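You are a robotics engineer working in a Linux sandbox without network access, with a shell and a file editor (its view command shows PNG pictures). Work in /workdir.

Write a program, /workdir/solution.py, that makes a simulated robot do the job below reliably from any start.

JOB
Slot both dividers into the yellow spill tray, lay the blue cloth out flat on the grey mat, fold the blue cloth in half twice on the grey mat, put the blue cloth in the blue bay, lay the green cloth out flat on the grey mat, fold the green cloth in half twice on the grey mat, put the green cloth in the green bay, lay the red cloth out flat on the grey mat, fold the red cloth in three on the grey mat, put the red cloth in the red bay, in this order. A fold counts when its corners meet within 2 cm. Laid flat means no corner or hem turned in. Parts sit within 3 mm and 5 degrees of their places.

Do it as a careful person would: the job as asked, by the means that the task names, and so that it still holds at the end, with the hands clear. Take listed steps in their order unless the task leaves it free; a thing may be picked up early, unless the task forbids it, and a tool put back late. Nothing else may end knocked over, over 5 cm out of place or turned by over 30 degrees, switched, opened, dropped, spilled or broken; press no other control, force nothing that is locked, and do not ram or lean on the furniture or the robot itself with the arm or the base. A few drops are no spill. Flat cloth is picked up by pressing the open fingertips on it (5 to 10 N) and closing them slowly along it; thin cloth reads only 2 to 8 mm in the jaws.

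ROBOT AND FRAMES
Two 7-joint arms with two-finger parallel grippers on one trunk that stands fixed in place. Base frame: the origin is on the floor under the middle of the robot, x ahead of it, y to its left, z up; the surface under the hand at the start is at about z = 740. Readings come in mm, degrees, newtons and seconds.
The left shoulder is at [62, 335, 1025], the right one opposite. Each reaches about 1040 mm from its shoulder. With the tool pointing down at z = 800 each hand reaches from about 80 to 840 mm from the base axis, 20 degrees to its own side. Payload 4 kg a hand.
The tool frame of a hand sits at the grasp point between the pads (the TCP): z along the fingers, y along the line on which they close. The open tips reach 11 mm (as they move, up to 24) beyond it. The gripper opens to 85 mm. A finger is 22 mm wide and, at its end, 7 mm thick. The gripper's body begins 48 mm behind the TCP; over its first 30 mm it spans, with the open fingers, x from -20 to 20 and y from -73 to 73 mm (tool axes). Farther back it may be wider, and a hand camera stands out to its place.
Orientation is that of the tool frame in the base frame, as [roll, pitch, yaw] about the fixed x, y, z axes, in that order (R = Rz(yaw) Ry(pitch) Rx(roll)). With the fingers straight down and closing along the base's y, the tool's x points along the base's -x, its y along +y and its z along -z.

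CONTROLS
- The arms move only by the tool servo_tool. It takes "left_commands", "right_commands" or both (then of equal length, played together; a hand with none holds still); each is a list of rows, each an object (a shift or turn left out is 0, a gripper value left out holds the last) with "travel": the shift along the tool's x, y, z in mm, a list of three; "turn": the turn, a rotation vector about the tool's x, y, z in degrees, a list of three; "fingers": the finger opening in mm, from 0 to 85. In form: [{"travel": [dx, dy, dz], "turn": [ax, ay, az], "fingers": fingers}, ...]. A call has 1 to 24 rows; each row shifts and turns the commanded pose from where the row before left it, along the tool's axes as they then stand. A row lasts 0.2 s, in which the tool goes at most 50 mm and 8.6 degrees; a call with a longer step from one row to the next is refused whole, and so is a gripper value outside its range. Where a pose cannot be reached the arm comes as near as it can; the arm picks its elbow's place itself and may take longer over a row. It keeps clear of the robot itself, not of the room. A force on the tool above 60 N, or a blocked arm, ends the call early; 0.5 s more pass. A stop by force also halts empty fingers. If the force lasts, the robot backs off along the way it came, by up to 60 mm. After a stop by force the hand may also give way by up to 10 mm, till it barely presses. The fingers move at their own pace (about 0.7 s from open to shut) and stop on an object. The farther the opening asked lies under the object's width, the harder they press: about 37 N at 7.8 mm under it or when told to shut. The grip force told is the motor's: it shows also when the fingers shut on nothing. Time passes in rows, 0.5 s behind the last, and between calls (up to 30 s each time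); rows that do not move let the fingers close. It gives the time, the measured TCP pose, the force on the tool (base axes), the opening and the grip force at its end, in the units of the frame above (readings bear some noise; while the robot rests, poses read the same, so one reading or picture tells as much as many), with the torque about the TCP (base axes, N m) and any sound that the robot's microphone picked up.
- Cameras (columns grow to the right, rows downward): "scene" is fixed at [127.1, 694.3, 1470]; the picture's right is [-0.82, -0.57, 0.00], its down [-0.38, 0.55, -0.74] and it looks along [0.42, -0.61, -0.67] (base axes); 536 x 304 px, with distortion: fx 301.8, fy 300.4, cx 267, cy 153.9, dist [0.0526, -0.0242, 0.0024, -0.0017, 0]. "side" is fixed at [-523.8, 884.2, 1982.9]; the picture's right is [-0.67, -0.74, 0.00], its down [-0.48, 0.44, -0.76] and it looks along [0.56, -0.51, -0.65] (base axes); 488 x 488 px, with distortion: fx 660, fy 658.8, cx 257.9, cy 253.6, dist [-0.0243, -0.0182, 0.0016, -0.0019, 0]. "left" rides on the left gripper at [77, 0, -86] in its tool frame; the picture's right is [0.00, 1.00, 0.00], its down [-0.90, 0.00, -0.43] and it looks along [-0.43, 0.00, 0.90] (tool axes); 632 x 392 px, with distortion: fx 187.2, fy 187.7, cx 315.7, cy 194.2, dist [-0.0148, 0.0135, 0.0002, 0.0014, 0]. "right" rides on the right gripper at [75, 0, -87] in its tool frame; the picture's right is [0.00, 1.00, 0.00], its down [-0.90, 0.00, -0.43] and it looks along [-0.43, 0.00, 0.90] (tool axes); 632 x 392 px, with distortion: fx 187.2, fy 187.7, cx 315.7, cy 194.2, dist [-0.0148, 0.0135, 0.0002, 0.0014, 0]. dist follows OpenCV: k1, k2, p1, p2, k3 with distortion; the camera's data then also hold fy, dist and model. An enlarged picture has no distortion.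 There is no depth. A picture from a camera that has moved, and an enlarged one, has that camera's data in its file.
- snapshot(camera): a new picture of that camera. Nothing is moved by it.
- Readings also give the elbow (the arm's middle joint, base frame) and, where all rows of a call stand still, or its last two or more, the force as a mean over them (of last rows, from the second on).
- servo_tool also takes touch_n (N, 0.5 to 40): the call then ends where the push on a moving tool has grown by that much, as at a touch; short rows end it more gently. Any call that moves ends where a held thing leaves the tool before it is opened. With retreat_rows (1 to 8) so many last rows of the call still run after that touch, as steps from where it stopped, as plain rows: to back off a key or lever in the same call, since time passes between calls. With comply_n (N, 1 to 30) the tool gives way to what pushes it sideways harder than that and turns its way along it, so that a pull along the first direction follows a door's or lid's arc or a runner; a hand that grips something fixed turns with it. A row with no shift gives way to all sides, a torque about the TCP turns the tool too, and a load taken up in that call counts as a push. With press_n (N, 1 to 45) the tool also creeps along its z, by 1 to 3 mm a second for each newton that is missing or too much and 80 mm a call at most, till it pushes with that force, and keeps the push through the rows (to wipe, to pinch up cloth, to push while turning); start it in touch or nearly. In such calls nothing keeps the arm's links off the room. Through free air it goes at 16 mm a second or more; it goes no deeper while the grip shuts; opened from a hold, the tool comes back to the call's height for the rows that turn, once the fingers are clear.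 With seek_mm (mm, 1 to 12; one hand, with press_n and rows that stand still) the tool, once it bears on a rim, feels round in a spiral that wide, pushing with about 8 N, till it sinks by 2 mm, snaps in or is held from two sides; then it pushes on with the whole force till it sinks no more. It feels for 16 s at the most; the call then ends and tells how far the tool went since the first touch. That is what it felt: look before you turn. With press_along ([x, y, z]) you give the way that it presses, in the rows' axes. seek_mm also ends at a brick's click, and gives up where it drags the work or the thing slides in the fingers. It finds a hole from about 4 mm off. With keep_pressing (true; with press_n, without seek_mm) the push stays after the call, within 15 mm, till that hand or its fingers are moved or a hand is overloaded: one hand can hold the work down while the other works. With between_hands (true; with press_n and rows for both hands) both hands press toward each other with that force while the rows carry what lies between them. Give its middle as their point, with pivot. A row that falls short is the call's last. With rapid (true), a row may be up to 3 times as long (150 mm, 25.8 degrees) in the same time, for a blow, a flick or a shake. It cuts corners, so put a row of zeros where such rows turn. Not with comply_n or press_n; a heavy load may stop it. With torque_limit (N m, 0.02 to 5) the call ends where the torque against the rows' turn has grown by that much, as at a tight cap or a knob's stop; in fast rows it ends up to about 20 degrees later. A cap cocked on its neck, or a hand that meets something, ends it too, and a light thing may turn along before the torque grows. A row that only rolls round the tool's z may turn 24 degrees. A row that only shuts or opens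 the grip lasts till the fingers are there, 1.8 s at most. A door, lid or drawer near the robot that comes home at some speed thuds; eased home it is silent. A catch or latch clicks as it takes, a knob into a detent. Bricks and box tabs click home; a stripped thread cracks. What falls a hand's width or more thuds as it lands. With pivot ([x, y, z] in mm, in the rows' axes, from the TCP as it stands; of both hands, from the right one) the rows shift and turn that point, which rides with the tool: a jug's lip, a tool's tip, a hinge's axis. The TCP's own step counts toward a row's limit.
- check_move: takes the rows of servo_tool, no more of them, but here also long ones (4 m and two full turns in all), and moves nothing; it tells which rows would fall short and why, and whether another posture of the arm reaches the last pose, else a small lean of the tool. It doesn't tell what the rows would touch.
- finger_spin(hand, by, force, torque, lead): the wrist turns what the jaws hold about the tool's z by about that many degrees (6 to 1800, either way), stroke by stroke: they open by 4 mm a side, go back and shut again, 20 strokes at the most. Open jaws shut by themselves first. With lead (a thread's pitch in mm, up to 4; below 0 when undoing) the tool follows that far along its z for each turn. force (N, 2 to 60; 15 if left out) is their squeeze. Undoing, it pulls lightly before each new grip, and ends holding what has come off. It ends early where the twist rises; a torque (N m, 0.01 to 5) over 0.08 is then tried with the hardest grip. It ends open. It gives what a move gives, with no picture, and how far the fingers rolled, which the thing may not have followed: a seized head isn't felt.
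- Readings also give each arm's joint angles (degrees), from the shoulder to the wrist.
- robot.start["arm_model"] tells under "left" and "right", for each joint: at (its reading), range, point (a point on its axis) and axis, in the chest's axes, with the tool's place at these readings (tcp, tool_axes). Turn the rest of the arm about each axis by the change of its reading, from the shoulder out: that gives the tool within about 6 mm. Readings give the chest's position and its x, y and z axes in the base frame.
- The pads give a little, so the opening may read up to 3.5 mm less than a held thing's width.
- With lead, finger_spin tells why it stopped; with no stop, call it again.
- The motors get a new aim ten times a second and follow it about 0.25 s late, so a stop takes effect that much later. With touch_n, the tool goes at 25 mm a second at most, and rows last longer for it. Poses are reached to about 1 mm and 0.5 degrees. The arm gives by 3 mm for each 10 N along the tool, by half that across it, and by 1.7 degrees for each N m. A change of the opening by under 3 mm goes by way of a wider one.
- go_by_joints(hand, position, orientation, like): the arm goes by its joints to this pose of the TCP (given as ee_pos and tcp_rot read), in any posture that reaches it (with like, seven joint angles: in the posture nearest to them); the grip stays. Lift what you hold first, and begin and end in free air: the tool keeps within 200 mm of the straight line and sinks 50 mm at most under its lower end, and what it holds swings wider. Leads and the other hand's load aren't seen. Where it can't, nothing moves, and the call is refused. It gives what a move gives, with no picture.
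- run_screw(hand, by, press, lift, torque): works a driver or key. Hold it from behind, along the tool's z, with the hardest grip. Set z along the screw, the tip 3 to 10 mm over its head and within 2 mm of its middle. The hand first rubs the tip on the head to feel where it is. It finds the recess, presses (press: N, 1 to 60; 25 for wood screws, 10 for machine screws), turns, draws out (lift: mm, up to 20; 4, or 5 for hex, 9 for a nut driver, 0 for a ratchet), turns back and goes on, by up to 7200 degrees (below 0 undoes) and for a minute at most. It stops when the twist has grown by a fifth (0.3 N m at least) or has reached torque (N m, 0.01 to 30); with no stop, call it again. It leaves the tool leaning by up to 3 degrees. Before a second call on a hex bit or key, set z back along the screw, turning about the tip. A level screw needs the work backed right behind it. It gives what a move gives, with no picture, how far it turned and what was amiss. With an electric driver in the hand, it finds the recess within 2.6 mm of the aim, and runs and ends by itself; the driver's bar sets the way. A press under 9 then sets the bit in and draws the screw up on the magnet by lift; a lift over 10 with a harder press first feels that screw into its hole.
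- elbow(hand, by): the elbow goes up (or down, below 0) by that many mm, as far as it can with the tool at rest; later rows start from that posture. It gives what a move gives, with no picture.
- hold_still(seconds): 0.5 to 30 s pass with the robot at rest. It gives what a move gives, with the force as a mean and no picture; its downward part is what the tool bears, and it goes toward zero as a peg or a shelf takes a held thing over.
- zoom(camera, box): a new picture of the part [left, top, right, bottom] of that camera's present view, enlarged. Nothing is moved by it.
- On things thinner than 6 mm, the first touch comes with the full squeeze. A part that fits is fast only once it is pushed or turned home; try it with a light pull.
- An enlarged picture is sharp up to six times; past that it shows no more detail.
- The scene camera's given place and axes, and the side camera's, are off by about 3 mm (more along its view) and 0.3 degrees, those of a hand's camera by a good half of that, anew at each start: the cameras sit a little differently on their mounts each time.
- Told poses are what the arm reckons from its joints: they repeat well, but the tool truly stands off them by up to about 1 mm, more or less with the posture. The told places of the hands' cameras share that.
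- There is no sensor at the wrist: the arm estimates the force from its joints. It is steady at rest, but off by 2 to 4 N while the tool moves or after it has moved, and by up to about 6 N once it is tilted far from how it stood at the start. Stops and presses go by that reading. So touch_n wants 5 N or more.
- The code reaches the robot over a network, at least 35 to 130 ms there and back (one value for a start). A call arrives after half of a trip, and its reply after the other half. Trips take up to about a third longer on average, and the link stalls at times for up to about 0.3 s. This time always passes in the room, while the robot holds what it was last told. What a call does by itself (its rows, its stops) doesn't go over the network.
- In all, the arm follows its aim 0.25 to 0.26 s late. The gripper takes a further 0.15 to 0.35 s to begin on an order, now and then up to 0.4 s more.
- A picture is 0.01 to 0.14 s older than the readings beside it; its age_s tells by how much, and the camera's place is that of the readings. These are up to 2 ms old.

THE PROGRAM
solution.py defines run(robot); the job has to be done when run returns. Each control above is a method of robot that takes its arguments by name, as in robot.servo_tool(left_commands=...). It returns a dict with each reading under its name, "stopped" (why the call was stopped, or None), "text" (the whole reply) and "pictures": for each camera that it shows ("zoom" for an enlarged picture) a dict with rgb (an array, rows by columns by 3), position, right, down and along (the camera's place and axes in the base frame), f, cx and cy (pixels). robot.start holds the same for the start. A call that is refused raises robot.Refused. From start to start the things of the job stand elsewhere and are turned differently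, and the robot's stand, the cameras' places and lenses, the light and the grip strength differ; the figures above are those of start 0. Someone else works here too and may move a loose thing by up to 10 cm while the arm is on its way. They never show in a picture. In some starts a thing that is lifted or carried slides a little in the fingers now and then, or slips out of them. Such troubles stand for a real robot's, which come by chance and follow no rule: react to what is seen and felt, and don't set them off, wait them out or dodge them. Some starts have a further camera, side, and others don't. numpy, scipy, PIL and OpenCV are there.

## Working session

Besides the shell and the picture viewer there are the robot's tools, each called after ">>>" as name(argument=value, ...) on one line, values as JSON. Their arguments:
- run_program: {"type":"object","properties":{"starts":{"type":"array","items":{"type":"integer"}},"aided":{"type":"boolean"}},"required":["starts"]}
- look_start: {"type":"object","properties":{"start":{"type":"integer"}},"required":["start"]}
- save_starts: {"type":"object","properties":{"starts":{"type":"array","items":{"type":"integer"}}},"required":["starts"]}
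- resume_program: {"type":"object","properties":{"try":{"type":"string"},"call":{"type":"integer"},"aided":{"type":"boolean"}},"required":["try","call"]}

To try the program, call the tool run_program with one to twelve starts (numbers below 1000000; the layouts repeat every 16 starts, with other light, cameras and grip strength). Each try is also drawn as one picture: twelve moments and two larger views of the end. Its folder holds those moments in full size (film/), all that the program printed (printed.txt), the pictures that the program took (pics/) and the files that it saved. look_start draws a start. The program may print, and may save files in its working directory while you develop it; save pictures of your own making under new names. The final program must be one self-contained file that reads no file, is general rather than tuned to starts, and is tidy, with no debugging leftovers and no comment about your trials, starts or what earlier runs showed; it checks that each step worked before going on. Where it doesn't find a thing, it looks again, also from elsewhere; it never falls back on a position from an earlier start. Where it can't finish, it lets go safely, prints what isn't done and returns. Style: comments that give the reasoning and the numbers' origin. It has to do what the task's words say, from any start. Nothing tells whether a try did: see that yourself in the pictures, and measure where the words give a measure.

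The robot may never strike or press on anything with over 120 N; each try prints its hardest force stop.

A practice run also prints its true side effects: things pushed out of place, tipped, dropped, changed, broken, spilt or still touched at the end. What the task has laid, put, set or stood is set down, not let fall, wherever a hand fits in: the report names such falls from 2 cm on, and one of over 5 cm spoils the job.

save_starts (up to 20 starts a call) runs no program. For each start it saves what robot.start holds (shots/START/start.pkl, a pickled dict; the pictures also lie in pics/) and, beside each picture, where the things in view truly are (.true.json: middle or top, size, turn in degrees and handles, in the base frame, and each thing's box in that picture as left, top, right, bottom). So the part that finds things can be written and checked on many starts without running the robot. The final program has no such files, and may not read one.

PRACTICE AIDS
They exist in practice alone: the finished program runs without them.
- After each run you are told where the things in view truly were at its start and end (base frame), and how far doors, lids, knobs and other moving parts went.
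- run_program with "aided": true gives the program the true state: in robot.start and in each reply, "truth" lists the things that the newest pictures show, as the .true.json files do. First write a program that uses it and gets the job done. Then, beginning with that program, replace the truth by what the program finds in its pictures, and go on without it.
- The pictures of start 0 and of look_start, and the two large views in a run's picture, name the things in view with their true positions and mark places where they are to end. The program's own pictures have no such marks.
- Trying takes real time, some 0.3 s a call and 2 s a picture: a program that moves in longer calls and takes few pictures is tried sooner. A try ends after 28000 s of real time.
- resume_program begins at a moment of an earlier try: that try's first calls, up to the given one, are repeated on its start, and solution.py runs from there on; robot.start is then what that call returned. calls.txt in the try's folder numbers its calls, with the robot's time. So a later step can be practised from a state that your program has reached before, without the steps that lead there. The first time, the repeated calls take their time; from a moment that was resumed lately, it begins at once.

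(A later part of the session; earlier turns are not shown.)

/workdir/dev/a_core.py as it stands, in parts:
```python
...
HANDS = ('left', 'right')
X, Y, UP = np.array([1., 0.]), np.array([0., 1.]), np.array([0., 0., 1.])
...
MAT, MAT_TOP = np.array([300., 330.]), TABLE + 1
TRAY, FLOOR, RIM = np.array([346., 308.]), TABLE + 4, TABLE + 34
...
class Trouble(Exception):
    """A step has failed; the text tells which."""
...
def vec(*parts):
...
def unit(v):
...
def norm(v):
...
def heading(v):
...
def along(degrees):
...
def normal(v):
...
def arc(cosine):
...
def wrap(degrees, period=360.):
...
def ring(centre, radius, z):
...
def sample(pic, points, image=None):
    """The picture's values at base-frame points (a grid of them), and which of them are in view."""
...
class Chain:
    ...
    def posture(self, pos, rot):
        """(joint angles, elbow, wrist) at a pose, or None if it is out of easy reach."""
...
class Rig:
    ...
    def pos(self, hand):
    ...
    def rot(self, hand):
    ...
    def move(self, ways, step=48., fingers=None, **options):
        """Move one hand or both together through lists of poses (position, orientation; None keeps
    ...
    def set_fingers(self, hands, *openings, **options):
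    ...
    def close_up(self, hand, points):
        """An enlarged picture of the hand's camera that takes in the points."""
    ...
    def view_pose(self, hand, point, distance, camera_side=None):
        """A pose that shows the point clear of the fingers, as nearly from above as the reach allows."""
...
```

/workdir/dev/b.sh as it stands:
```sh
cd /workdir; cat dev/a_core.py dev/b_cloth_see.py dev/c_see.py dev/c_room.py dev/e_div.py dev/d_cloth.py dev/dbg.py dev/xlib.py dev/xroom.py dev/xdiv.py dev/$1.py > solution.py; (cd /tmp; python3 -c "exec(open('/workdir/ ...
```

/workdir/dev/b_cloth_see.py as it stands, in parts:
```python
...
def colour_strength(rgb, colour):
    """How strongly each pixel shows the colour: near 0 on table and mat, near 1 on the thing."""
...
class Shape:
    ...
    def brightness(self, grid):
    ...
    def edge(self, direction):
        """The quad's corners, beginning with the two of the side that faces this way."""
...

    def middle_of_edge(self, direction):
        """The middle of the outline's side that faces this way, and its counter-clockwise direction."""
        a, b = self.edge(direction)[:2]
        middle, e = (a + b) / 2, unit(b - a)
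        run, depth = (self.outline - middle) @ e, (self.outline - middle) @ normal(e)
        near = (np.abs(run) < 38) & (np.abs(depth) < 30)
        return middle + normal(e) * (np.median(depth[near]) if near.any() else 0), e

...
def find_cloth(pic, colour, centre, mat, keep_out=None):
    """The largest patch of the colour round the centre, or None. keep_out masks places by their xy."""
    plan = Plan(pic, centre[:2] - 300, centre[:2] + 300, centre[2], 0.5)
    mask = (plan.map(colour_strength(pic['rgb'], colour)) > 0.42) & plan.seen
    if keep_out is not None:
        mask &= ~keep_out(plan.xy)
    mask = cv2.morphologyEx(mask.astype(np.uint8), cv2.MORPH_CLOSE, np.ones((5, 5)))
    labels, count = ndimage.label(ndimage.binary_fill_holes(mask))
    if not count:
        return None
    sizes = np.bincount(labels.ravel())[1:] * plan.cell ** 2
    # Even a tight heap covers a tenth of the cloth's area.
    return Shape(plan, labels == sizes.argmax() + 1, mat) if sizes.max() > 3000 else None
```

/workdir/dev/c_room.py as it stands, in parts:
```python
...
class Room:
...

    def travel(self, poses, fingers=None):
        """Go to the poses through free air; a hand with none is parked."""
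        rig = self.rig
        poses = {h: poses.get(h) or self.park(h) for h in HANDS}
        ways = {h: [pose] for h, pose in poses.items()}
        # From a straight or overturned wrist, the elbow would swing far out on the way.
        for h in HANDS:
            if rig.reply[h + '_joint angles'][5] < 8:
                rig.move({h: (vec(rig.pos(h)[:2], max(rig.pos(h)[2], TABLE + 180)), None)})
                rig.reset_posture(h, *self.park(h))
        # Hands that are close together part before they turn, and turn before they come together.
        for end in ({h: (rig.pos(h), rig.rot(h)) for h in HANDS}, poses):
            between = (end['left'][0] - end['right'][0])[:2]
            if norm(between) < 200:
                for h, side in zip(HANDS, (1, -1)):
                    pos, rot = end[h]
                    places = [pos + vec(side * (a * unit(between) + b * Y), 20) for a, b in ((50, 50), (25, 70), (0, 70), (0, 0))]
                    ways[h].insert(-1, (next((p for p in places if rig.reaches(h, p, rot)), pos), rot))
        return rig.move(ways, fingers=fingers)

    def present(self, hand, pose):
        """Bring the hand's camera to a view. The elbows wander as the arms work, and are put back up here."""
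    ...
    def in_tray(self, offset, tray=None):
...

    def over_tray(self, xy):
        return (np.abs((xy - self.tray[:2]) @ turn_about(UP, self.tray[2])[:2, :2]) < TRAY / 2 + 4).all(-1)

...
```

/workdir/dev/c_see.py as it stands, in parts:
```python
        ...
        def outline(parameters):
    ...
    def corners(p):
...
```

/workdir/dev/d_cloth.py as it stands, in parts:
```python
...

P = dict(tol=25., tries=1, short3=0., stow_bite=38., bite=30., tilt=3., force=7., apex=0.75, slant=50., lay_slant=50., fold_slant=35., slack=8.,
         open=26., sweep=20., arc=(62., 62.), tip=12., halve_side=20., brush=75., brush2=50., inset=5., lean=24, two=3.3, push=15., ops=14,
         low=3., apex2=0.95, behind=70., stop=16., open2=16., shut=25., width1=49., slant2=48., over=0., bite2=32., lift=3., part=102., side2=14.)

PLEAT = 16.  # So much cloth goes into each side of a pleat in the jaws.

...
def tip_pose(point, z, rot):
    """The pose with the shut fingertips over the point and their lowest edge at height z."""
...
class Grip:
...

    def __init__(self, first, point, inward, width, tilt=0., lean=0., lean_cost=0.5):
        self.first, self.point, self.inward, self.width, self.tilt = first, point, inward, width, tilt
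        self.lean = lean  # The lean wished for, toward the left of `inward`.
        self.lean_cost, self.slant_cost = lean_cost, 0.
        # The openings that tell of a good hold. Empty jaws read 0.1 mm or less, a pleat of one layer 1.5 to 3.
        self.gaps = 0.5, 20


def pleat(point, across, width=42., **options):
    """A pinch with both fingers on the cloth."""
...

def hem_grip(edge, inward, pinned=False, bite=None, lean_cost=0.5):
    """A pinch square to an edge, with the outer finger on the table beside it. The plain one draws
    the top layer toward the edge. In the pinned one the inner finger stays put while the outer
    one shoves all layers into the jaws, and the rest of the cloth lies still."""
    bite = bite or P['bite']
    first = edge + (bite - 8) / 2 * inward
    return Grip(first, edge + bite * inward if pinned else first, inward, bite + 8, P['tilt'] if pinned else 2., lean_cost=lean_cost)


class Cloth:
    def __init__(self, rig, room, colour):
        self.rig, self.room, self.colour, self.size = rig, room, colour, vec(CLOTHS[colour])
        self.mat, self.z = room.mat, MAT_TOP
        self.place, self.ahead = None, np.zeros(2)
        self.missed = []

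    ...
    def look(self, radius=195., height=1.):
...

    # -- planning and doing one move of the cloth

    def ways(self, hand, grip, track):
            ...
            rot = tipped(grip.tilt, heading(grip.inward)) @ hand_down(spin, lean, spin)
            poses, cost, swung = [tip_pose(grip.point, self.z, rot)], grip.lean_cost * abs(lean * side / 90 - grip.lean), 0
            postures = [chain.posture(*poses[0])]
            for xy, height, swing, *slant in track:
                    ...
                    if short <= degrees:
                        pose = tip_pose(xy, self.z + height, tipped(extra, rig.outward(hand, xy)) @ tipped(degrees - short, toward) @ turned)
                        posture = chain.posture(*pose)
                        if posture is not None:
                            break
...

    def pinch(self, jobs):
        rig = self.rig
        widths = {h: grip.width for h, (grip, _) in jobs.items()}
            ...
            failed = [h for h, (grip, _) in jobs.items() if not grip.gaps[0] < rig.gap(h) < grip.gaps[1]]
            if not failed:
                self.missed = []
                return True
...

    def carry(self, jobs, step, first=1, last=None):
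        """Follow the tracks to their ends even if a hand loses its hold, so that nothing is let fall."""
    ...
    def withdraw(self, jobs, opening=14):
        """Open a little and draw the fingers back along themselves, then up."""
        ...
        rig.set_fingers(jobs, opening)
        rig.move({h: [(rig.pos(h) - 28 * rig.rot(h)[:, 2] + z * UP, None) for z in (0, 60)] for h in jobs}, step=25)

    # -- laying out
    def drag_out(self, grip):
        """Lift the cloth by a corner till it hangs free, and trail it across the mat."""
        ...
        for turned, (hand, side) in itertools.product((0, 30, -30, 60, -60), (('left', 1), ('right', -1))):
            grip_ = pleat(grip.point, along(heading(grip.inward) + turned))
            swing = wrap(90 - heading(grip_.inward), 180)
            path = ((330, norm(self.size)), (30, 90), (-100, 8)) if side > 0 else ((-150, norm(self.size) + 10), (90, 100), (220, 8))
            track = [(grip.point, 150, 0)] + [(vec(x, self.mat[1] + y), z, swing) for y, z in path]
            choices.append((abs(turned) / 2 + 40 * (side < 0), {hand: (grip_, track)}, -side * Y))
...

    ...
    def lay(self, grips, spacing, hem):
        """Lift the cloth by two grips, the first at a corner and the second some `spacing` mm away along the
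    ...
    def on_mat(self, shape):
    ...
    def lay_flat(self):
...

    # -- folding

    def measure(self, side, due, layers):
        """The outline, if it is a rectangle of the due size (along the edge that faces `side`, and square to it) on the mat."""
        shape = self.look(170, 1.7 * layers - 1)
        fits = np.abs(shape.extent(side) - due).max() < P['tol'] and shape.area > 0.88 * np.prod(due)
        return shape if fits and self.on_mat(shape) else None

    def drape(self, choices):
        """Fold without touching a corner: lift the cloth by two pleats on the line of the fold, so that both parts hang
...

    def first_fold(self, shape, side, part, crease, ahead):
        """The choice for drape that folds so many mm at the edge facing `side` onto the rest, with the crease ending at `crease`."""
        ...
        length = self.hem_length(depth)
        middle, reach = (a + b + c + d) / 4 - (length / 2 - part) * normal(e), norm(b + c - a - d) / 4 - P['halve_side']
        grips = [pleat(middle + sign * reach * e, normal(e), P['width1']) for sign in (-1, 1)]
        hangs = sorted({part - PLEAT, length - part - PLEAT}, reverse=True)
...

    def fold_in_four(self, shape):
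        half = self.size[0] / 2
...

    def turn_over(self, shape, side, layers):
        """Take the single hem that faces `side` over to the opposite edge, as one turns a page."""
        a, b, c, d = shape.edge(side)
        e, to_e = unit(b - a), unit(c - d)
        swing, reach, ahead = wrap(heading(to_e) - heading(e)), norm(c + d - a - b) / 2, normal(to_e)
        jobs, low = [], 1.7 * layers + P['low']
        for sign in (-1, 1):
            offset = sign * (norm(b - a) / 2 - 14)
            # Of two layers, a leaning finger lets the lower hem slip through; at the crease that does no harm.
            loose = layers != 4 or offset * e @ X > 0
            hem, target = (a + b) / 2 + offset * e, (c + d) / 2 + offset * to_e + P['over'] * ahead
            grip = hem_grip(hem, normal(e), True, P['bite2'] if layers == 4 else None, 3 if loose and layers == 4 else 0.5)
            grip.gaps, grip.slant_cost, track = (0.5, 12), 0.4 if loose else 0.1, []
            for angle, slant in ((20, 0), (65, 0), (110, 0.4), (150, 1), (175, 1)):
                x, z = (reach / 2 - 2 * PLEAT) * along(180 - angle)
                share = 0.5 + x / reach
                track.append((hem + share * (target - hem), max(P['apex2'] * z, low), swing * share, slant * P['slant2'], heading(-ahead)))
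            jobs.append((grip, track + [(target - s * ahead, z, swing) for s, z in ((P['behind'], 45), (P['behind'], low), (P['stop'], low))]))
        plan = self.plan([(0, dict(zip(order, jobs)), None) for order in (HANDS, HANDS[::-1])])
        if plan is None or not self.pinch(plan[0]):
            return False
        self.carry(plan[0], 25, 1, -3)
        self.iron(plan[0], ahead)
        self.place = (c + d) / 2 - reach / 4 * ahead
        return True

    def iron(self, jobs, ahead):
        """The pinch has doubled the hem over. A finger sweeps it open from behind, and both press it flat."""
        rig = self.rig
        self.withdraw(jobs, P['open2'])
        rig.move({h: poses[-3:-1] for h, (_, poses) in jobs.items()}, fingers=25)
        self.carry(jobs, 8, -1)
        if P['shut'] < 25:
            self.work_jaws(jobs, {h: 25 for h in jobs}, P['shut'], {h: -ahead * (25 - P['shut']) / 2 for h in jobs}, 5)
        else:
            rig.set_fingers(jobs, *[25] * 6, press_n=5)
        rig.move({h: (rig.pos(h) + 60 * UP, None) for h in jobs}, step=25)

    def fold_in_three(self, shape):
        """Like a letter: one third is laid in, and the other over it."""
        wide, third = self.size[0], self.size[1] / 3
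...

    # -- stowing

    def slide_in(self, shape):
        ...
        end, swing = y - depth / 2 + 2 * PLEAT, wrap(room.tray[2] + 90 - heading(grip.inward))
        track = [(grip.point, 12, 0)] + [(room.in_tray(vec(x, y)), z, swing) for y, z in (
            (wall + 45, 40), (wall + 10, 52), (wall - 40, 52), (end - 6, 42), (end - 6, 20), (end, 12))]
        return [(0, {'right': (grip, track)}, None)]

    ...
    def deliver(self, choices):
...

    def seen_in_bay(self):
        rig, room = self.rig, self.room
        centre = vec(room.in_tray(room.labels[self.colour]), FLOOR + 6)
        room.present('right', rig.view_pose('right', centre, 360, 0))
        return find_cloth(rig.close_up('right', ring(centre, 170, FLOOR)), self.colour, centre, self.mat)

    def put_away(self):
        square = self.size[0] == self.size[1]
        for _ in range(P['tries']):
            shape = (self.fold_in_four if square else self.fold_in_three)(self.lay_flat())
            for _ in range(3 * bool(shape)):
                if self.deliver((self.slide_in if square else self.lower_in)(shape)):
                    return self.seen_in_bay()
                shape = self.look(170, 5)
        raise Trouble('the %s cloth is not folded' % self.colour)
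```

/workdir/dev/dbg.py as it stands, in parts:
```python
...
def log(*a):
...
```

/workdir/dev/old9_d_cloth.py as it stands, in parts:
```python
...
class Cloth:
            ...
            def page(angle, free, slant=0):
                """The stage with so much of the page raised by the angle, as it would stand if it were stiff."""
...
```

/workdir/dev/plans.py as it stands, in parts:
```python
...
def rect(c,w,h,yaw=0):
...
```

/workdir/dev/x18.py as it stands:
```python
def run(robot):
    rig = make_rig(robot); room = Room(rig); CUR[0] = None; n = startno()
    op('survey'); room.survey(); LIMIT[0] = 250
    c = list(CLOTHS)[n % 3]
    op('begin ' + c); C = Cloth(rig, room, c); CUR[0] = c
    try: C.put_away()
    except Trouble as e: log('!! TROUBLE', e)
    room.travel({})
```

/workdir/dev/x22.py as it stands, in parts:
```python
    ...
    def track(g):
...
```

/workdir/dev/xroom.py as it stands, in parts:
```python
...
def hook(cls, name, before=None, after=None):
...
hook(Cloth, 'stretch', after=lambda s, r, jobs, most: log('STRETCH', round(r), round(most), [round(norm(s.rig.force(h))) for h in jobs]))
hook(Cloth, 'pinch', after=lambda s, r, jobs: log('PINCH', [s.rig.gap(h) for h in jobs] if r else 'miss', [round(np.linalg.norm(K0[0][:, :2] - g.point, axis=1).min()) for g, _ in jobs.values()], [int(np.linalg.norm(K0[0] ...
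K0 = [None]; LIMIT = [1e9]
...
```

```bash
cd /workdir && cp dev/d_cloth.py dev/old10_d_cloth.py && python3 - <<'EOF'
import re
s=open('dev/d_cloth.py').read()
def rep(a,b,cnt=1):
    global s
    assert s.count(a)>=1,a
    s=s.replace(a,b) if cnt==0 else s.replace(a,b,cnt)
rep(s[s.index('P = dict('):s.index('PLEAT = 16.')],'''P = dict(tries=8, stow_bite=38., bite=30., tilt=3., tilt2=4.5, force=7., slant=50., lay_slant=15., slack=8.,
         open=26., sweep=20., arc=(62., 62.), tip=12., halve_side=20., brush=75., brush2=50., ops=14,
         low=3., apex2=0.95, behind=70., stop=16., open2=16., width1=46., slant2=45., over=-9., over3=-6., bite2=32., part=96., side2=16.)

''')
rep('''    def __init__(self, first, point, inward, width, tilt=0., lean=0., lean_cost=0.5):
        self.first, self.point, self.inward, self.width, self.tilt = first, point, inward, width, tilt
        self.lean = lean  # The lean wished for, toward the left of `inward`.
        self.lean_cost, self.slant_cost = lean_cost, 0.
''','''    def __init__(self, first, point, inward, width, tilt=0., lean_cost=0.5, z=MAT_TOP):
        self.first, self.point, self.inward, self.width, self.tilt, self.z = first, point, inward, width, tilt, z
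        self.lean_cost, self.slant_cost = lean_cost, 0.
''')
rep('''def hem_grip(edge, inward, pinned=False, bite=None, lean_cost=0.5):''','''def hem_grip(edge, inward, pinned=False, bite=None, lean_cost=0.5, tilt=None):''')
rep("P['tilt'] if pinned else 2., lean_cost=lean_cost)","tilt or (P['tilt'] if pinned else 2.), lean_cost=lean_cost)")
rep("[tip_pose(grip.point, self.z, rot)], grip.lean_cost * abs(lean * side / 90 - grip.lean), 0","[tip_pose(grip.point, grip.z, rot)], grip.lean_cost * abs(lean), 0")
rep("postures = [chain.posture(*poses[0])]","postures = [self.room.posture(hand, poses[0])]")
rep("posture = chain.posture(*pose)\n","posture = self.room.posture(hand, pose)\n")
rep("tip_pose(xy, self.z + height,","tip_pose(xy, MAT_TOP + height,")
rep("self.mat, self.z = room.mat, MAT_TOP","self.mat = room.mat")
# pinch with an optional look
rep('''    def pinch(self, jobs):
        rig = self.rig''','''    def pinch(self, jobs, bare=None):
        """Tells whether all hands have a hold. `bare` is a hand and a spot that the pinch must have cleared of cloth."""
        rig = self.rig''')
rep('''            if not failed:
                self.missed = []''','''            if bare and not failed and self.shows_at(*bare):
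                failed = [bare[0]]
            if not failed:
                self.missed = []''')
rep('''    # -- planning and doing one move of the cloth
''','''    def shows_at(self, hand, point):
        pic = self.rig.close_up(hand, ring(point, 70, MAT_TOP))
        return sample(pic, ring(point, 2, MAT_TOP + 1)[None], colour_strength(pic['rgb'], self.colour))[0].mean() > 0.42

    # -- planning and doing one move of the cloth
''')
rep('''        rig.move({h: [(rig.pos(h) - 28 * rig.rot(h)[:, 2] + z * UP, None) for z in (0, 60)] for h in jobs}, step=25)
''','''        rig.move({h: (rig.pos(h) - 28 * rig.rot(h)[:, 2], None) for h in jobs}, step=25)
        rig.move({h: (rig.pos(h) + 60 * UP, None) for h in jobs}, step=25, fingers=40)
''')
rep('''            grip_ = pleat(grip.point, along(heading(grip.inward) + turned))''','''            grip_ = pleat(grip.point, along(heading(grip.inward) + turned), z=grip.z)''')
rep('''            track = [(grip.point, 150, 0)] + [''','''            track = [(grip.point, 330 if self.room.over_tray(grip.point) else 150, 0)] + [''')
a=s.index("    # -- folding"); b=s.index("    def drape(")
s=s[:a]+'''    # -- folding

    def fits(self, shape, side, least, most):
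        """Whether the outline is a rectangle on the mat within these sizes, along the edge that faces `side` and square to it."""
        extent = shape.extent(side)
        return (extent > least).all() and (extent < most).all() and shape.area > 0.9 * extent.prod() and self.on_mat(shape)

'''+s[b:]
rep('''        middle, reach = (a + b + c + d) / 4 - (length / 2 - part) * normal(e), norm(b + c - a - d) / 4 - P['halve_side']
''','''        # What the outline lacks of the cloth's length is in the hem that was last held, which curls up.
        inset = length / 2 - part - (length - depth) / 2 * normal(e) @ self.ahead
        middle, reach = (a + b + c + d) / 4 - inset * normal(e), norm(b + c - a - d) / 4 - P['halve_side']
''')
a=s.index("    def fold_in_four("); b=s.index("    # -- stowing")
s=s[:a]+'''    def turn_over(self, shape, side, layers):
        """Take the hem that faces `side` over to the opposite edge, as one turns a page. Of a
        halved cloth (which makes 4 layers) it is the two far corners that have to meet."""
        a, b, c, d = shape.tips(side)
        e, halved = unit(b - a), layers == 4
        start, goal = max((a, d), (b, c), key=lambda pair: pair[0] @ X) if halved else ((a + b) / 2, (c + d) / 2)
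        ahead, reach = unit(goal - start), norm(goal - start)
        swing, jobs, low = 2 * wrap(heading(ahead) - heading(normal(e))), [], 1.7 * layers + P['low']
        for corner, way in sorted(((a, e), (b, -e)), key=lambda end: -end[0] @ X):
            hem = shape.nearest(corner + P['side2'] * way)
            target = hem + (reach - 2 * (hem - start) @ ahead + (P['over'] if halved else P['over3'])) * ahead
            # Of two layers, a leaning finger lets the lower hem slip through; at the crease that does no harm.
            loose = not (halved and jobs)
            grip = hem_grip(hem, normal(e), True, *((P['bite2'], 3 if loose else 0.5, P['tilt2']) if halved else ()))
            grip.gaps, grip.slant_cost, track = (0.5, 12), 0.4 if loose else 0.1, []
            for angle, slant in ((20, 0), (65, 0), (110, 0.4), (150, 1), (175, 1)):
                x, z = (reach / 2 - 2 * PLEAT) * along(180 - angle)
                share = 0.5 + x / reach
                track.append((hem + share * (target - hem), max(P['apex2'] * z, low), swing * share, slant * P['slant2'], heading(-ahead)))
            ironing = [(track[-1][0] + 20 * ahead, 90, *track[-1][2:])] + [
                (target - s * ahead, z, swing) for s, z in ((P['behind'], 45), (P['behind'], low), (P['stop'], low))]
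            jobs.append((grip, track + (track[-1:] * 4 + ironing if jobs else ironing + ironing[-1:] * 4)))
        plan = self.plan([(0, dict(zip(order, jobs)), order) for order in (HANDS, HANDS[::-1])])
        if plan is None:
            return False
        jobs, order = plan
        if not self.pinch(jobs, (order[0], start + 6 * normal(e) - 5 * np.sign(e @ X) * e) if halved else None):
            return False
        self.carry(jobs, 25, 1, 6)
        # The page slides on the cloth below at the least touch, so one hand holds it while the other irons.
        for h, first in zip(order, (7, 11)):
            self.iron(h, jobs[h][1][first:first + 3])
        self.rig.move({h: (self.rig.pos(h) + 60 * UP, None) for h in jobs}, step=25)
        self.place = (c + d) / 2 - reach / 4 * ahead
        return True

    def iron(self, hand, poses):
        """The pinch has doubled the hem over. A finger sweeps it open from behind, and both press it flat and stay on it."""
        rig = self.rig
        self.withdraw([hand], P['open2'])
        rig.move({hand: poses[:2]}, fingers=25)
        rig.move({hand: poses[2]}, step=8)
        rig.set_fingers([hand], *[25] * 6, press_n=5, keep_pressing=True)

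    def open_out(self, shape, side):
        """Undo a fold: lift the top layer by its hem, which lies along the edge that faces `side`, and lay the cloth anew."""
        a, b = shape.edge(side)[:2]
        e = unit(b - a)
        grips = [pleat(p + 30 * normal(e), normal(e), 36) for p in (a + 20 * e, b - 20 * e)]
        if abs(norm(b - a) - self.size[0]) < 20:
            self.lay(grips, norm(b - a) - 40, self.size[0])

    def is_halved(self, shape):
        return self.fits(shape, X, (252, 122), (266, 136))

    def is_quartered(self, shape):
        return self.fits(shape, X, (118, 118), (135, 135)) and shape.extent(X).sum() < 266 and shape.roughness(Y) < 0.1

    def fold_in_four(self, shape):
        half = self.size[0] / 2
        # The hands reach the open edge best some 470 mm from the robot's middle.
        crease = vec(np.clip(470, self.mat[0] - 5, self.mat[0] + 60) - half, self.mat[1])
        if not self.drape([(0, *self.first_fold(shape, side, half, crease, -X)) for side in (X, Y, -Y)]):
            return None
        for _ in range(4):
            shape = self.look(170, 2.5)
            if not self.is_halved(shape):
                break
            if self.turn_over(shape, -Y, 4):
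                shape = self.look(170, 6)
                if self.is_quartered(shape):
                    return shape
                top = shape.tips(X)[1]
                self.drag_out(pleat(top + 35 * unit(shape.centre - top), unit(shape.centre - top)))
                return None
        self.open_out(shape, X)
        return None

    def fold_in_three(self, shape):
        """Like a letter: one third is laid in, and the other over it."""
        # The right hand cannot lean as the last move needs beyond y = 200, so the fold goes to the left only on a mat that lies far to the right.
        ways = ((20 * (self.mat[1] > 35), self.mat + 150 * Y, Y), (10, self.mat - 85 * Y, -Y))
        ends = [side for side in (X, -X, Y, -Y) if shape.extent(side)[0] < shape.extent(side)[1]]
        if not self.drape([(cost, *self.first_fold(shape, side, P['part'], *way)) for side in ends for cost, *way in ways]):
            return None
        for _ in range(4):
            shape = self.look(180, 1.5)
            if not self.fits(shape, Y, (250, 191), (267, 214)):
                break
            if self.turn_over(shape, -self.ahead, 3):
                shape = self.look(170, 4)
                if self.fits(shape, Y, (250, 92), (269, 113)):
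                    return shape
                self.open_out(shape, -self.ahead * -1)
                break
        return None

'''+s[b:]
rep('''        track = [(grip.point, 12, 0)] + [(room.in_tray(vec(x, y)), z, swing) for y, z in (
            (wall + 45, 40),''','''        track = [(grip.point, 12, 0)] + [(room.in_tray(vec(x, y)), z, swing) for y, z in (
            (wall + 130, 14), (wall + 45, 40),''')
a=s.index("    def seen_in_bay(")
s=s[:a]+'''    def seen_in_bay(self):
        rig, room = self.rig, self.room
        centre = vec(room.in_tray(room.labels[self.colour]), FLOOR + 6)
        room.present('right', rig.view_pose('right', centre, 360, 0))
        return find_cloth(rig.close_up('right', ring(centre, 170, FLOOR)), self.colour, centre, self.mat)

    def put_away(self):
        square = self.size[0] == self.size[1]
        for _ in range(P['tries']):
            shape = (self.fold_in_four if square else self.fold_in_three)(self.lay_flat())
            for _ in range(3 * bool(shape)):
                if self.deliver((self.slide_in if square else self.lower_in)(shape)):
                    return self.seen_in_bay()
                shape = self.look(170, 5)
        raise Trouble('the %s cloth is not folded' % self.colour)
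'''
rep("self.open_out(shape, -self.ahead * -1)","self.open_out(shape, self.ahead)")
open('dev/d_cloth.py','w').write(s)

s=open('dev/b_cloth_see.py').read()
rep('''    def middle_of_edge(''','''    def nearest(self, point):
        return self.outline[np.linalg.norm(self.outline - point, axis=1).argmin()]

    def tips(self, direction):
        """Like edge, but the outline's own outermost points toward those corners."""
        a, b, c, d = self.edge(direction)
        u, v = unit(b + c - a - d), unit(c + d - a - b)
        return [self.outline[(self.outline @ way).argmax()] for way in (-u - v, u - v, u + v, v - u)]

    def roughness(self, direction):
        """The greatest contrast of fine detail on the top, leaving out the rims and the hem that faces this way."""
        a, b, c, d = self.edge(direction)
        u = np.linspace(12 / norm(b - a), 1 - 12 / norm(b - a), 100)[:, None, None]
        v = np.linspace(38 / norm(d - a), 1 - 22 / norm(d - a), 80)[:, None]
        light = ndimage.gaussian_filter(np.log(self.brightness((a + u * (b - a)) * (1 - v) + (d + u * (c - d)) * v)), 1)
        return np.percentile(np.abs(light - ndimage.gaussian_filter(light, 6)), 99.5)

    def middle_of_edge(''')
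rep("sizes.max() > 3000","sizes.max() > 6000")
open('dev/b_cloth_see.py','w').write(s)

s=open('dev/c_room.py').read()
rep('''    def travel(self, poses''','''    def posture(self, hand, pose):
        """The arm's posture at a pose in easy reach, or None; also if the hand's knuckles or camera would touch the tray."""
        parts = pose[0] + np.array([[0, 58, -58], [0, -58, -58], [100, 0, -95]]) @ pose[1].T
        if (self.over_tray(parts[:, :2], 14) & (parts[:, 2] < RIM + 20)).any():
            return None
        return self.rig.chain[hand].posture(*pose)

    def travel(self, poses''')
rep("def over_tray(self, xy):","def over_tray(self, xy, margin=4):")
rep("< TRAY / 2 + 4).all(-1)","< TRAY / 2 + margin).all(-1)")
open('dev/c_room.py','w').write(s)

s=open('dev/xroom.py').read()
rep("hook(Cloth, 'pinch', after=lambda s, r, jobs: log(","hook(Cloth, 'pinch', after=lambda s, r, jobs, *a: log(")
rep("before=lambda s, jobs: K0.__setitem__","before=lambda s, jobs, *a: K0.__setitem__")
s+='''hook(Cloth, 'shows_at', after=lambda s, r, h, p: log('BARE', r, p), before=lambda s, *a: TAG.__setitem__(0, 'bare'))
hook(Cloth, 'shows_at', after=lambda s, r, h, p: TAG.__setitem__(0, 'foldC'))
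hook(Cloth, 'is_quartered', after=lambda s, r, sh: log('QUART', r, sh.extent(X), round(sh.area / sh.extent(X).prod(), 2), round(sh.roughness(Y), 3)))
hook(Cloth, 'fits', after=lambda s, r, sh, side, *a: log('FITS', r, sh.extent(side), round(sh.area / sh.extent(side).prod(), 2)))
'''
open('dev/xroom.py','w').write(s)
EOF
cat dev/plans.py; bash dev/b.sh x18
```

```text
import pickle,sys,time
src=''.join(open('/workdir/dev/%s.py'%n).read() for n in 'a_core b_cloth_see c_see c_room e_div d_cloth'.split())
exec(src); np.set_printoptions(precision=0,suppress=True,linewidth=200)
import json,glob
class R: pass
def rect(c,w,h,yaw=0):
    s=Shape.__new__(Shape); Rm=turn_about(UP,yaw)[:2,:2]
    s.quad=c+np.array([[-w,-h],[w,-h],[w,h],[-w,h]])/2@Rm.T; s.outline=resample(s.quad,1.); s.area=w*h; return s
seen=set()
for n in range(16):
    r=R(); r.start=pickle.load(open('/workdir/shots/%d/start.pkl'%n,'rb')); rig=Rig(r)
    T={t['name']:t for f in glob.glob('/workdir/shots/%d/pics/*.true.json'%n) for t in json.load(open(f))['things']}
    room=Room(rig); room.mat=vec(T['grey mat']['top'][:2]); room.tray=vec(room.mat+(30,-350),0)
    if tuple(room.mat) in seen: continue
    seen.add(tuple(room.mat))
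    room.labels={'blue':vec(-85,67),'green':vec(85,67),'red':vec(0,-83)}
    out=[]
    def pinch(self,jobs):
        L=lambda r:round(arc(-r[2,2]))
        out.append(' '.join('%s%s'%(h[0].upper(),[L(p[1]) for p in poses]) for h,(g,poses) in jobs.items()).replace(', ',','))
        if len(sys.argv)>1:
            for h,(g,poses) in jobs.items(): print(h,[(p+24*r[:,2]-vec(room.mat,741)).round().astype(int).tolist() for p,r in poses])
        return True
    Rig.move=Rig.set_fingers=lambda *a,**k:None; Cloth.pinch=pinch; Cloth.carry=Cloth.withdraw=Cloth.set_down=lambda *a:None
    def tr(name,f):
        t=time.time(); out.clear(); r=f(); print('  ',name,out if r else 'NOPLAN','%.1fs'%(time.time()-t) if time.time()-t>1 else '')
    print(room.mat); C=Cloth(rig,room,'blue'); m=room.mat
    crease=vec(np.clip(470,m[0]-5,m[0]+60)-130,m[1])
    tr('F1',lambda:C.drape([(0,*C.first_fold(rect(m,258,258,3),side,130,crease,-X)) for side in (X,Y,-Y)]))
    s=rect(crease+(65,0),130,260)
    tr('F2',lambda:C.turn_over(s,-Y,4))
    for col in ('blue','green'):
        C=Cloth(rig,room,col); tr('stow',lambda:C.deliver(C.slide_in(rect(crease+(65,-50),130,130))))
    C=Cloth(rig,room,'red'); s=rect(m,260,300,2)
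    ways=((20*(m[1]>35),m+150*Y,Y),(10,m-115*Y,-Y))
    tr('R1',lambda:C.drape([(cost,*C.first_fold(s,side,96,*way)) for side in (Y,-Y) for cost,*way in ways]))
    c=[w[1] for w in ways if w[2]@C.ahead>0][0]; print('     ahead',C.ahead)
    tr('R2',lambda:C.turn_over(rect(c-101*C.ahead,260,203),-C.ahead,3))
    tr('stow',lambda:C.deliver(C.lower_in(rect(c-50*C.ahead,260,102))))
    if len(sys.argv)>1: break
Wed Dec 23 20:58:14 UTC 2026
```

```bash
cd /workdir && sed -i 's/def pinch(self,jobs):/def pinch(self,jobs,*a):/; s/m-115\*Y/m-85*Y/; s/Cloth.carry=Cloth.withdraw/Cloth.iron=Cloth.carry=Cloth.withdraw/' dev/plans.py && python3 dev/plans.py
```

```text
[425.  60.]
   F1 ['R[0,0,0,0,0,8,8] L[0,0,0,0,0,8,4]'] 
   F2 ['L[5,5,5,14,40,40,40,5,5,5,5,5,5,5] R[24,24,24,27,46,46,46,46,46,46,43,24,24,24]'] 
   stow ['R[9,9,9,9,9,9,9,9,9]'] 
   stow ['R[3,3,3,3,3,3,3,3,3]'] 
   R1 ['R[0,0,24,16,8,0,0,30,30] L[0,0,0,0,0,0,0,30,30]'] 
     ahead [-0. -1.]
   R2 ['L[3,3,3,15,42,42,38,3,3,3,3,3,3,3] R[3,3,3,15,36,36,36,36,36,36,36,3,3,3]'] 
   stow ['R[3,3,3,3,3,3,3,3]'] 
[475.  10.]
   F1 ['R[0,0,0,0,0,8,5] L[0,0,0,0,0,8,5]'] 
   F2 ['L[17,17,17,21,43,43,43,17,17,17,17,17,17,17] R[5,5,5,14,40,40,40,40,40,40,34,5,5,5]'] 
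   stow ['R[9,9,9,9,9,9,9,9,9]'] 
   stow ['R[3,3,3,3,3,3,3,3,3]'] 
   R1 ['R[0,0,0,0,0,0,0,30,30] L[0,0,8,8,0,0,0,30,30]'] 
     ahead [0. 1.]
   R2 ['L[3,3,3,15,42,42,42,3,3,3,3,3,3,3] R[3,3,3,15,36,36,36,36,36,36,30,3,3,3]'] 
   stow ['R[3,3,3,3,3,3,3,3]'] 
[475. -40.]
   F1 ['R[0,0,0,0,0,8,4] L[0,0,0,0,0,8,8]'] 
   F2 ['R[17,17,17,21,29,29,29,17,17,17,17,17,17,17] L[9,9,9,16,35,35,35,35,35,35,35,9,9,9]'] 
   stow ['R[9,9,9,9,9,9,9,9,9]'] 
   stow ['R[3,3,3,3,3,3,3,3,3]'] 
   R1 ['R[0,0,0,0,0,0,0,30,30] L[0,8,16,16,0,0,0,30,30]'] 
     ahead [0. 1.]
   R2 ['L[3,3,3,15,42,42,42,3,3,3,3,3,3,3] R[3,3,3,15,42,42,42,42,42,42,36,3,3,3]'] 
   stow ['R[3,3,3,3,3,3,3,3]'] 
[375. 110.]
   F1 ['R[0,0,0,0,0,8,8] L[0,0,0,0,0,3,9]'] 
   F2 ['L[5,5,5,14,40,40,40,5,5,5,5,5,5,5] R[32,32,32,34,50,50,50,50,50,50,47,32,32,32]'] 
   stow ['R[3,3,3,3,3,3,3,7,7]'] 
   stow ['R[3,3,3,3,3,3,3,3,3]'] 
   R1 ['R[0,0,0,0,0,0,0,23,20] L[0,0,0,0,0,0,0,30,30]'] 
     ahead [0. 1.]
   R2 ['L[3,3,3,15,42,42,42,3,3,3,3,3,3,3] R[32,32,32,35,48,48,48,48,48,48,45,32,32,32]'] 
   stow ['R[3,3,3,3,3,3,3,3]'] 
[475.  60.]
   F1 ['R[0,0,0,0,0,8,8] L[0,0,0,0,0,8,4]'] 
   F2 ['L[5,5,5,14,40,40,40,5,5,5,5,5,5,5] R[24,24,24,27,46,46,46,46,46,46,43,24,24,24]'] 
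   stow ['R[9,9,9,9,9,9,9,9,9]'] 
   stow ['R[3,3,3,3,3,3,3,3,3]'] 
   R1 ['R[0,8,24,24,16,0,0,30,30] L[0,0,0,0,0,0,0,30,30]'] 
     ahead [-0. -1.]
   R2 ['L[3,3,3,15,38,38,36,3,3,3,3,3,3,3] R[9,9,9,17,36,36,36,36,36,36,36,9,9,9]'] 
   stow ['R[3,3,3,3,3,3,3,3]'] 
[425. 110.]
   F1 ['R[0,0,0,0,0,8,8] L[0,0,0,0,0,3,3]'] 
   F2 ['L[5,5,5,14,40,40,40,5,5,5,5,5,5,5] R[24,24,24,27,43,43,43,43,43,43,41,24,24,24]'] 
   stow ['R[3,3,3,3,3,3,3,3,3]'] 
   stow ['R[3,3,3,3,3,3,3,3,3]'] 
   R1 ['L[0,0,0,0,0,0,0,30,30] R[24,24,24,24,24,24,24,26,26]'] 
     ahead [-0. -1.]
   R2 ['L[3,3,3,15,42,42,42,3,3,3,3,3,3,3] R[3,3,3,15,35,35,35,35,35,35,42,3,3,3]'] 
   stow ['R[3,3,3,3,3,3,3,3]'] 
[425.  10.]
   F1 ['R[0,0,0,0,0,8,5] L[0,0,0,0,0,8,5]'] 
   F2 ['L[17,17,17,21,43,43,43,17,17,17,17,17,17,17] R[5,5,5,14,40,40,40,40,40,40,34,5,5,5]'] 
   stow ['R[9,9,9,9,9,9,9,9,9]'] 
   stow ['R[3,3,3,3,3,3,3,3,3]'] 
   R1 ['R[0,0,0,0,0,0,0,30,30] L[0,0,0,0,0,0,0,30,30]'] 
     ahead [0. 1.]
   R2 ['L[3,3,3,15,42,42,42,3,3,3,3,3,3,3] R[3,3,3,15,35,35,35,35,35,35,32,3,3,3]'] 
   stow ['R[3,3,3,3,3,3,3,3]'] 
[425. -40.]
   F1 ['R[0,0,0,0,0,8,4] L[0,0,0,0,0,8,8]'] 
   F2 ['R[17,17,17,21,29,29,29,17,17,17,17,17,17,17] L[9,9,9,16,35,35,35,35,35,35,35,9,9,9]'] 
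   stow ['R[9,9,9,9,9,9,9,9,9]'] 
   stow ['R[3,3,3,3,3,3,3,3,3]'] 
   R1 ['R[0,0,0,0,0,0,0,30,30] L[0,0,8,8,0,0,0,30,30]'] 
     ahead [0. 1.]
   R2 ['L[3,3,3,15,42,42,42,3,3,3,3,3,3,3] R[3,3,3,15,42,42,42,42,42,42,35,3,3,3]'] 
   stow ['R[3,3,3,3,3,3,3,3]'] 
```

```bash
cd /workdir && sed -n '1,/^    def tr(name/p' dev/plans.py | sed '$d' > dev/plans2.py && cat >> dev/plans2.py <<'EOF'
    print(room.mat); m=room.mat
    def pinch(self,jobs,*a):
        L=lambda r:round(arc(-r[2,2]))
        out.append(' '.join('%s%2d/%2d'%(h[0].upper(),L(poses[0][1]),round(np.degrees(np.arcsin(-poses[5][1][1,2])))) for h,(g,poses) in jobs.items())); return True
    Cloth.pinch=pinch
    for dy in (-25,0,25):
        line=[]
        for ox in (440,470,500,530,560):
            if ox>m[0]+140 or ox<m[0]-10: line.append(' '*13); continue
            out.clear(); C=Cloth(rig,room,'blue'); C.turn_over(rect(vec(ox-65,m[1]+dy),130,260),-Y,4); line.append(out[0] if out else 'none'.ljust(13))
        print('  dy',str(dy).rjust(3),' | '.join(line))
EOF
python3 dev/plans2.py
```

```text
[425.  60.]
  dy -25 L17/39 R 5/34 | L 5/40 R24/36 | L 5/40 R24/36 | L 5/40 R24/36 | L 9/40 R 9/34
  dy   0 L 5/40 R24/36 | L 5/40 R24/36 | L 5/40 R24/36 | L 5/40 R32/33 | L 5/40 R32/33
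  dy  25 L 5/40 R24/36 | L 5/40 R24/36 | L 5/40 R32/33 | L 5/40 R32/33 | L 5/40 R32/33
[475.  10.]
  dy -25               | R17/28 L 9/35 | R17/22 L 9/40 | R 9/29 L17/34 | R17/14 L17/34
  dy   0               | L17/39 R 5/40 | R17/22 L17/30 | R17/22 L17/34 | L 9/40 R 9/34
  dy  25               | L 5/40 R24/36 | L 5/40 R24/36 | L 5/40 R24/36 | L 9/40 R 9/34
[475. -40.]
  dy -25               | R 5/40 L32/ 5 | R 5/40 L32/ 5 | R 9/35 L32/ 5 | R 9/31 L17/34
  dy   0               | R17/28 L 9/35 | R17/28 L 9/40 | R17/24 L17/29 | R 9/30 L17/34
  dy  25               | R17/28 L 9/35 | R17/22 L 9/40 | R 9/29 L17/34 | R17/14 L17/34
[375. 110.]
  dy -25 L 5/40 R24/36 | L 5/40 R24/36 | L 5/40 R32/33 |               |              
  dy   0 L 5/40 R32/33 | L 5/40 R24/30 | L 5/40 R24/31 |               |              
  dy  25 L 5/40 R24/28 | L 5/40 R32/28 | L 5/40 R32/25 |               |              
[475.  60.]
  dy -25               | L 5/40 R24/36 | L 5/40 R24/36 | L 5/40 R24/36 | L 9/40 R 9/34
  dy   0               | L 5/40 R24/36 | L 5/40 R24/36 | L 5/40 R32/33 | L 5/40 R32/33
  dy  25               | L 5/40 R24/36 | L 5/40 R32/33 | L 5/40 R32/33 | L 5/40 R32/33
[425. 110.]
  dy -25 L 5/40 R24/36 | L 5/40 R24/36 | L 5/40 R32/33 | L 5/40 R32/33 | L 5/40 R32/33
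  dy   0 L 5/40 R32/33 | L 5/40 R24/30 | L 5/40 R24/31 | L 5/40 R24/28 | L 5/40 R17/23
  dy  25 L 5/40 R24/28 | L 5/40 R32/28 | L 5/40 R32/25 | L 5/40 R17/20 | L 5/40 R24/22
[425.  10.]
  dy -25 R 9/34 L32/ 0 | R17/28 L 9/35 | R17/22 L 9/40 | R 9/29 L17/34 | R17/14 L17/34
  dy   0 L17/39 R 5/40 | L17/39 R 5/40 | R17/22 L17/30 | R17/22 L17/34 | L 9/40 R 9/34
  dy  25 L17/39 R 5/34 | L 5/40 R24/36 | L 5/40 R24/36 | L 5/40 R24/36 | L 9/40 R 9/34
[425. -40.]
  dy -25 R 5/40 L32/ 5 | R 5/40 L32/ 5 | R 5/40 L32/ 5 | R 9/35 L32/ 5 | R 9/31 L17/34
  dy   0 R 9/34 L24/ 5 | R17/28 L 9/35 | R17/28 L 9/40 | R17/24 L17/29 | R 9/30 L17/34
  dy  25 R 9/34 L32/ 0 | R17/28 L 9/35 | R17/22 L 9/40 | R 9/29 L17/34 | R17/14 L17/34
```

```bash
cd /workdir && python3 - <<'EOF'
s=open('dev/d_cloth.py').read()
a='''        # The hands reach the open edge best some 470 mm from the robot's middle.
        crease = vec(np.clip(470, self.mat[0] - 5, self.mat[0] + 60) - half, self.mat[1])
'''
b='''        # For the second fold the hands stand close together. They do so best with the open edge's middle at (470, 40); farther to the right, at x = 555.
        best = vec(470, 40) if self.mat[1] > 5 else vec(555, self.mat[1])
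        crease = np.clip(best, self.mat - (5, 24), self.mat + (130, 24)) - half * X
'''
assert a in s; s=s.replace(a,b); open('dev/d_cloth.py','w').write(s)
s=open('dev/plans.py').read()
s=s.replace("crease=vec(np.clip(470,m[0]-5,m[0]+60)-130,m[1])","crease=np.clip(vec(470,40) if m[1]>5 else vec(555,m[1]),m-(5,24),m+(130,24))-130*X").replace("crease+(65,-50)","crease+(65,65)")
open('dev/plans.py','w').write(s)
EOF
python3 dev/plans.py | grep -v "R1\|R2\|ahead"; sed -i 's/LIMIT\[0\] = 250/LIMIT[0] = 230/' dev/x18.py; bash dev/b.sh x18
```

```text
[425.  60.]
   F1 ['R[0,0,0,0,0,8,8] L[0,0,0,0,0,8,4]'] 
   F2 ['L[5,5,5,14,40,40,40,5,5,5,5,5,5,5] R[24,24,24,27,46,46,46,46,46,46,46,24,24,24]'] 
   stow ['R[9,9,9,9,9,9,9,9,9]'] 
   stow ['R[3,3,3,3,3,3,3,3,3]'] 
   stow ['R[3,3,3,3,3,3,3,3]'] 
[475.  10.]
   F1 ['R[0,0,0,0,0,8,8] L[0,0,0,0,0,8,4]'] 
   F2 ['L[5,5,5,14,40,40,40,5,5,5,5,5,5,5] R[24,24,24,27,46,46,46,46,46,46,46,24,24,24]'] 
   stow ['R[9,9,9,9,9,9,9,9,9]'] 
   stow ['R[3,3,3,3,3,3,3,3,3]'] 
   stow ['R[3,3,3,3,3,3,3,3]'] 
[475. -40.]
   F1 ['R[0,0,0,0,0,8,8] L[0,0,0,0,0,8,8]'] 
   F2 ['R[9,9,9,16,30,30,26,9,9,9,9,9,9,9] L[17,17,17,21,36,36,36,36,36,36,43,17,17,17]'] 
   stow ['R[9,9,9,9,9,9,9,9,9]'] 
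   stow ['R[3,3,3,3,3,3,3,3,3]'] 
   stow ['R[3,3,3,3,3,3,3,3]'] 
[375. 110.]
   F1 ['R[0,0,0,0,0,8,8] L[0,0,0,0,0,3,3]'] 
   F2 ['L[5,5,5,14,40,40,40,5,5,5,5,5,5,5] R[24,24,24,27,46,46,46,46,46,46,43,24,24,24]'] 
   stow ['R[3,3,3,3,3,3,3,7,7]'] 
   stow ['R[3,3,3,3,3,3,3,3,3]'] 
   stow ['R[3,3,3,3,3,3,3,3]'] 
[475.  60.]
   F1 ['R[0,0,0,0,0,8,8] L[0,0,0,0,0,8,4]'] 
   F2 ['L[5,5,5,14,40,40,40,5,5,5,5,5,5,5] R[24,24,24,27,46,46,46,46,46,46,46,24,24,24]'] 
   stow ['R[9,9,9,9,9,9,9,9,9]'] 
   stow ['R[3,3,3,3,3,3,3,3,3]'] 
   stow ['R[3,3,3,3,3,3,3,3]'] 
[425. 110.]
   F1 ['R[0,0,0,0,0,8,8] L[0,0,0,0,0,3,3]'] 
   F2 ['L[5,5,5,14,40,40,40,5,5,5,5,5,5,5] R[24,24,24,27,46,46,46,46,46,46,43,24,24,24]'] 
   stow ['R[3,3,3,3,3,3,3,3,3]'] 
   stow ['R[3,3,3,3,3,3,3,3,3]'] 
   stow ['R[3,3,3,3,3,3,3,3]'] 
[425.  10.]
   F1 ['R[0,0,0,0,0,8,8] L[0,0,0,0,0,8,4]'] 
   F2 ['L[5,5,5,14,40,40,40,5,5,5,5,5,5,5] R[24,24,24,27,46,46,46,46,46,46,46,24,24,24]'] 
   stow ['R[9,9,9,9,9,9,9,9,9]'] 
   stow ['R[3,3,3,3,3,3,3,3,3]'] 
   stow ['R[3,3,3,3,3,3,3,3]'] 
[425. -40.]
   F1 ['R[0,0,0,0,0,8,8] L[0,0,0,0,0,8,8]'] 
   F2 ['R[9,9,9,16,30,30,26,9,9,9,9,9,9,9] L[17,17,17,21,36,36,36,36,36,36,43,17,17,17]'] 
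   stow ['R[9,9,9,9,9,9,9,9,9]'] 
   stow ['R[3,3,3,3,3,3,3,3,3]'] 
   stow ['R[3,3,3,3,3,3,3,3]'] 
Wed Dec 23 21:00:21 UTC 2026
```

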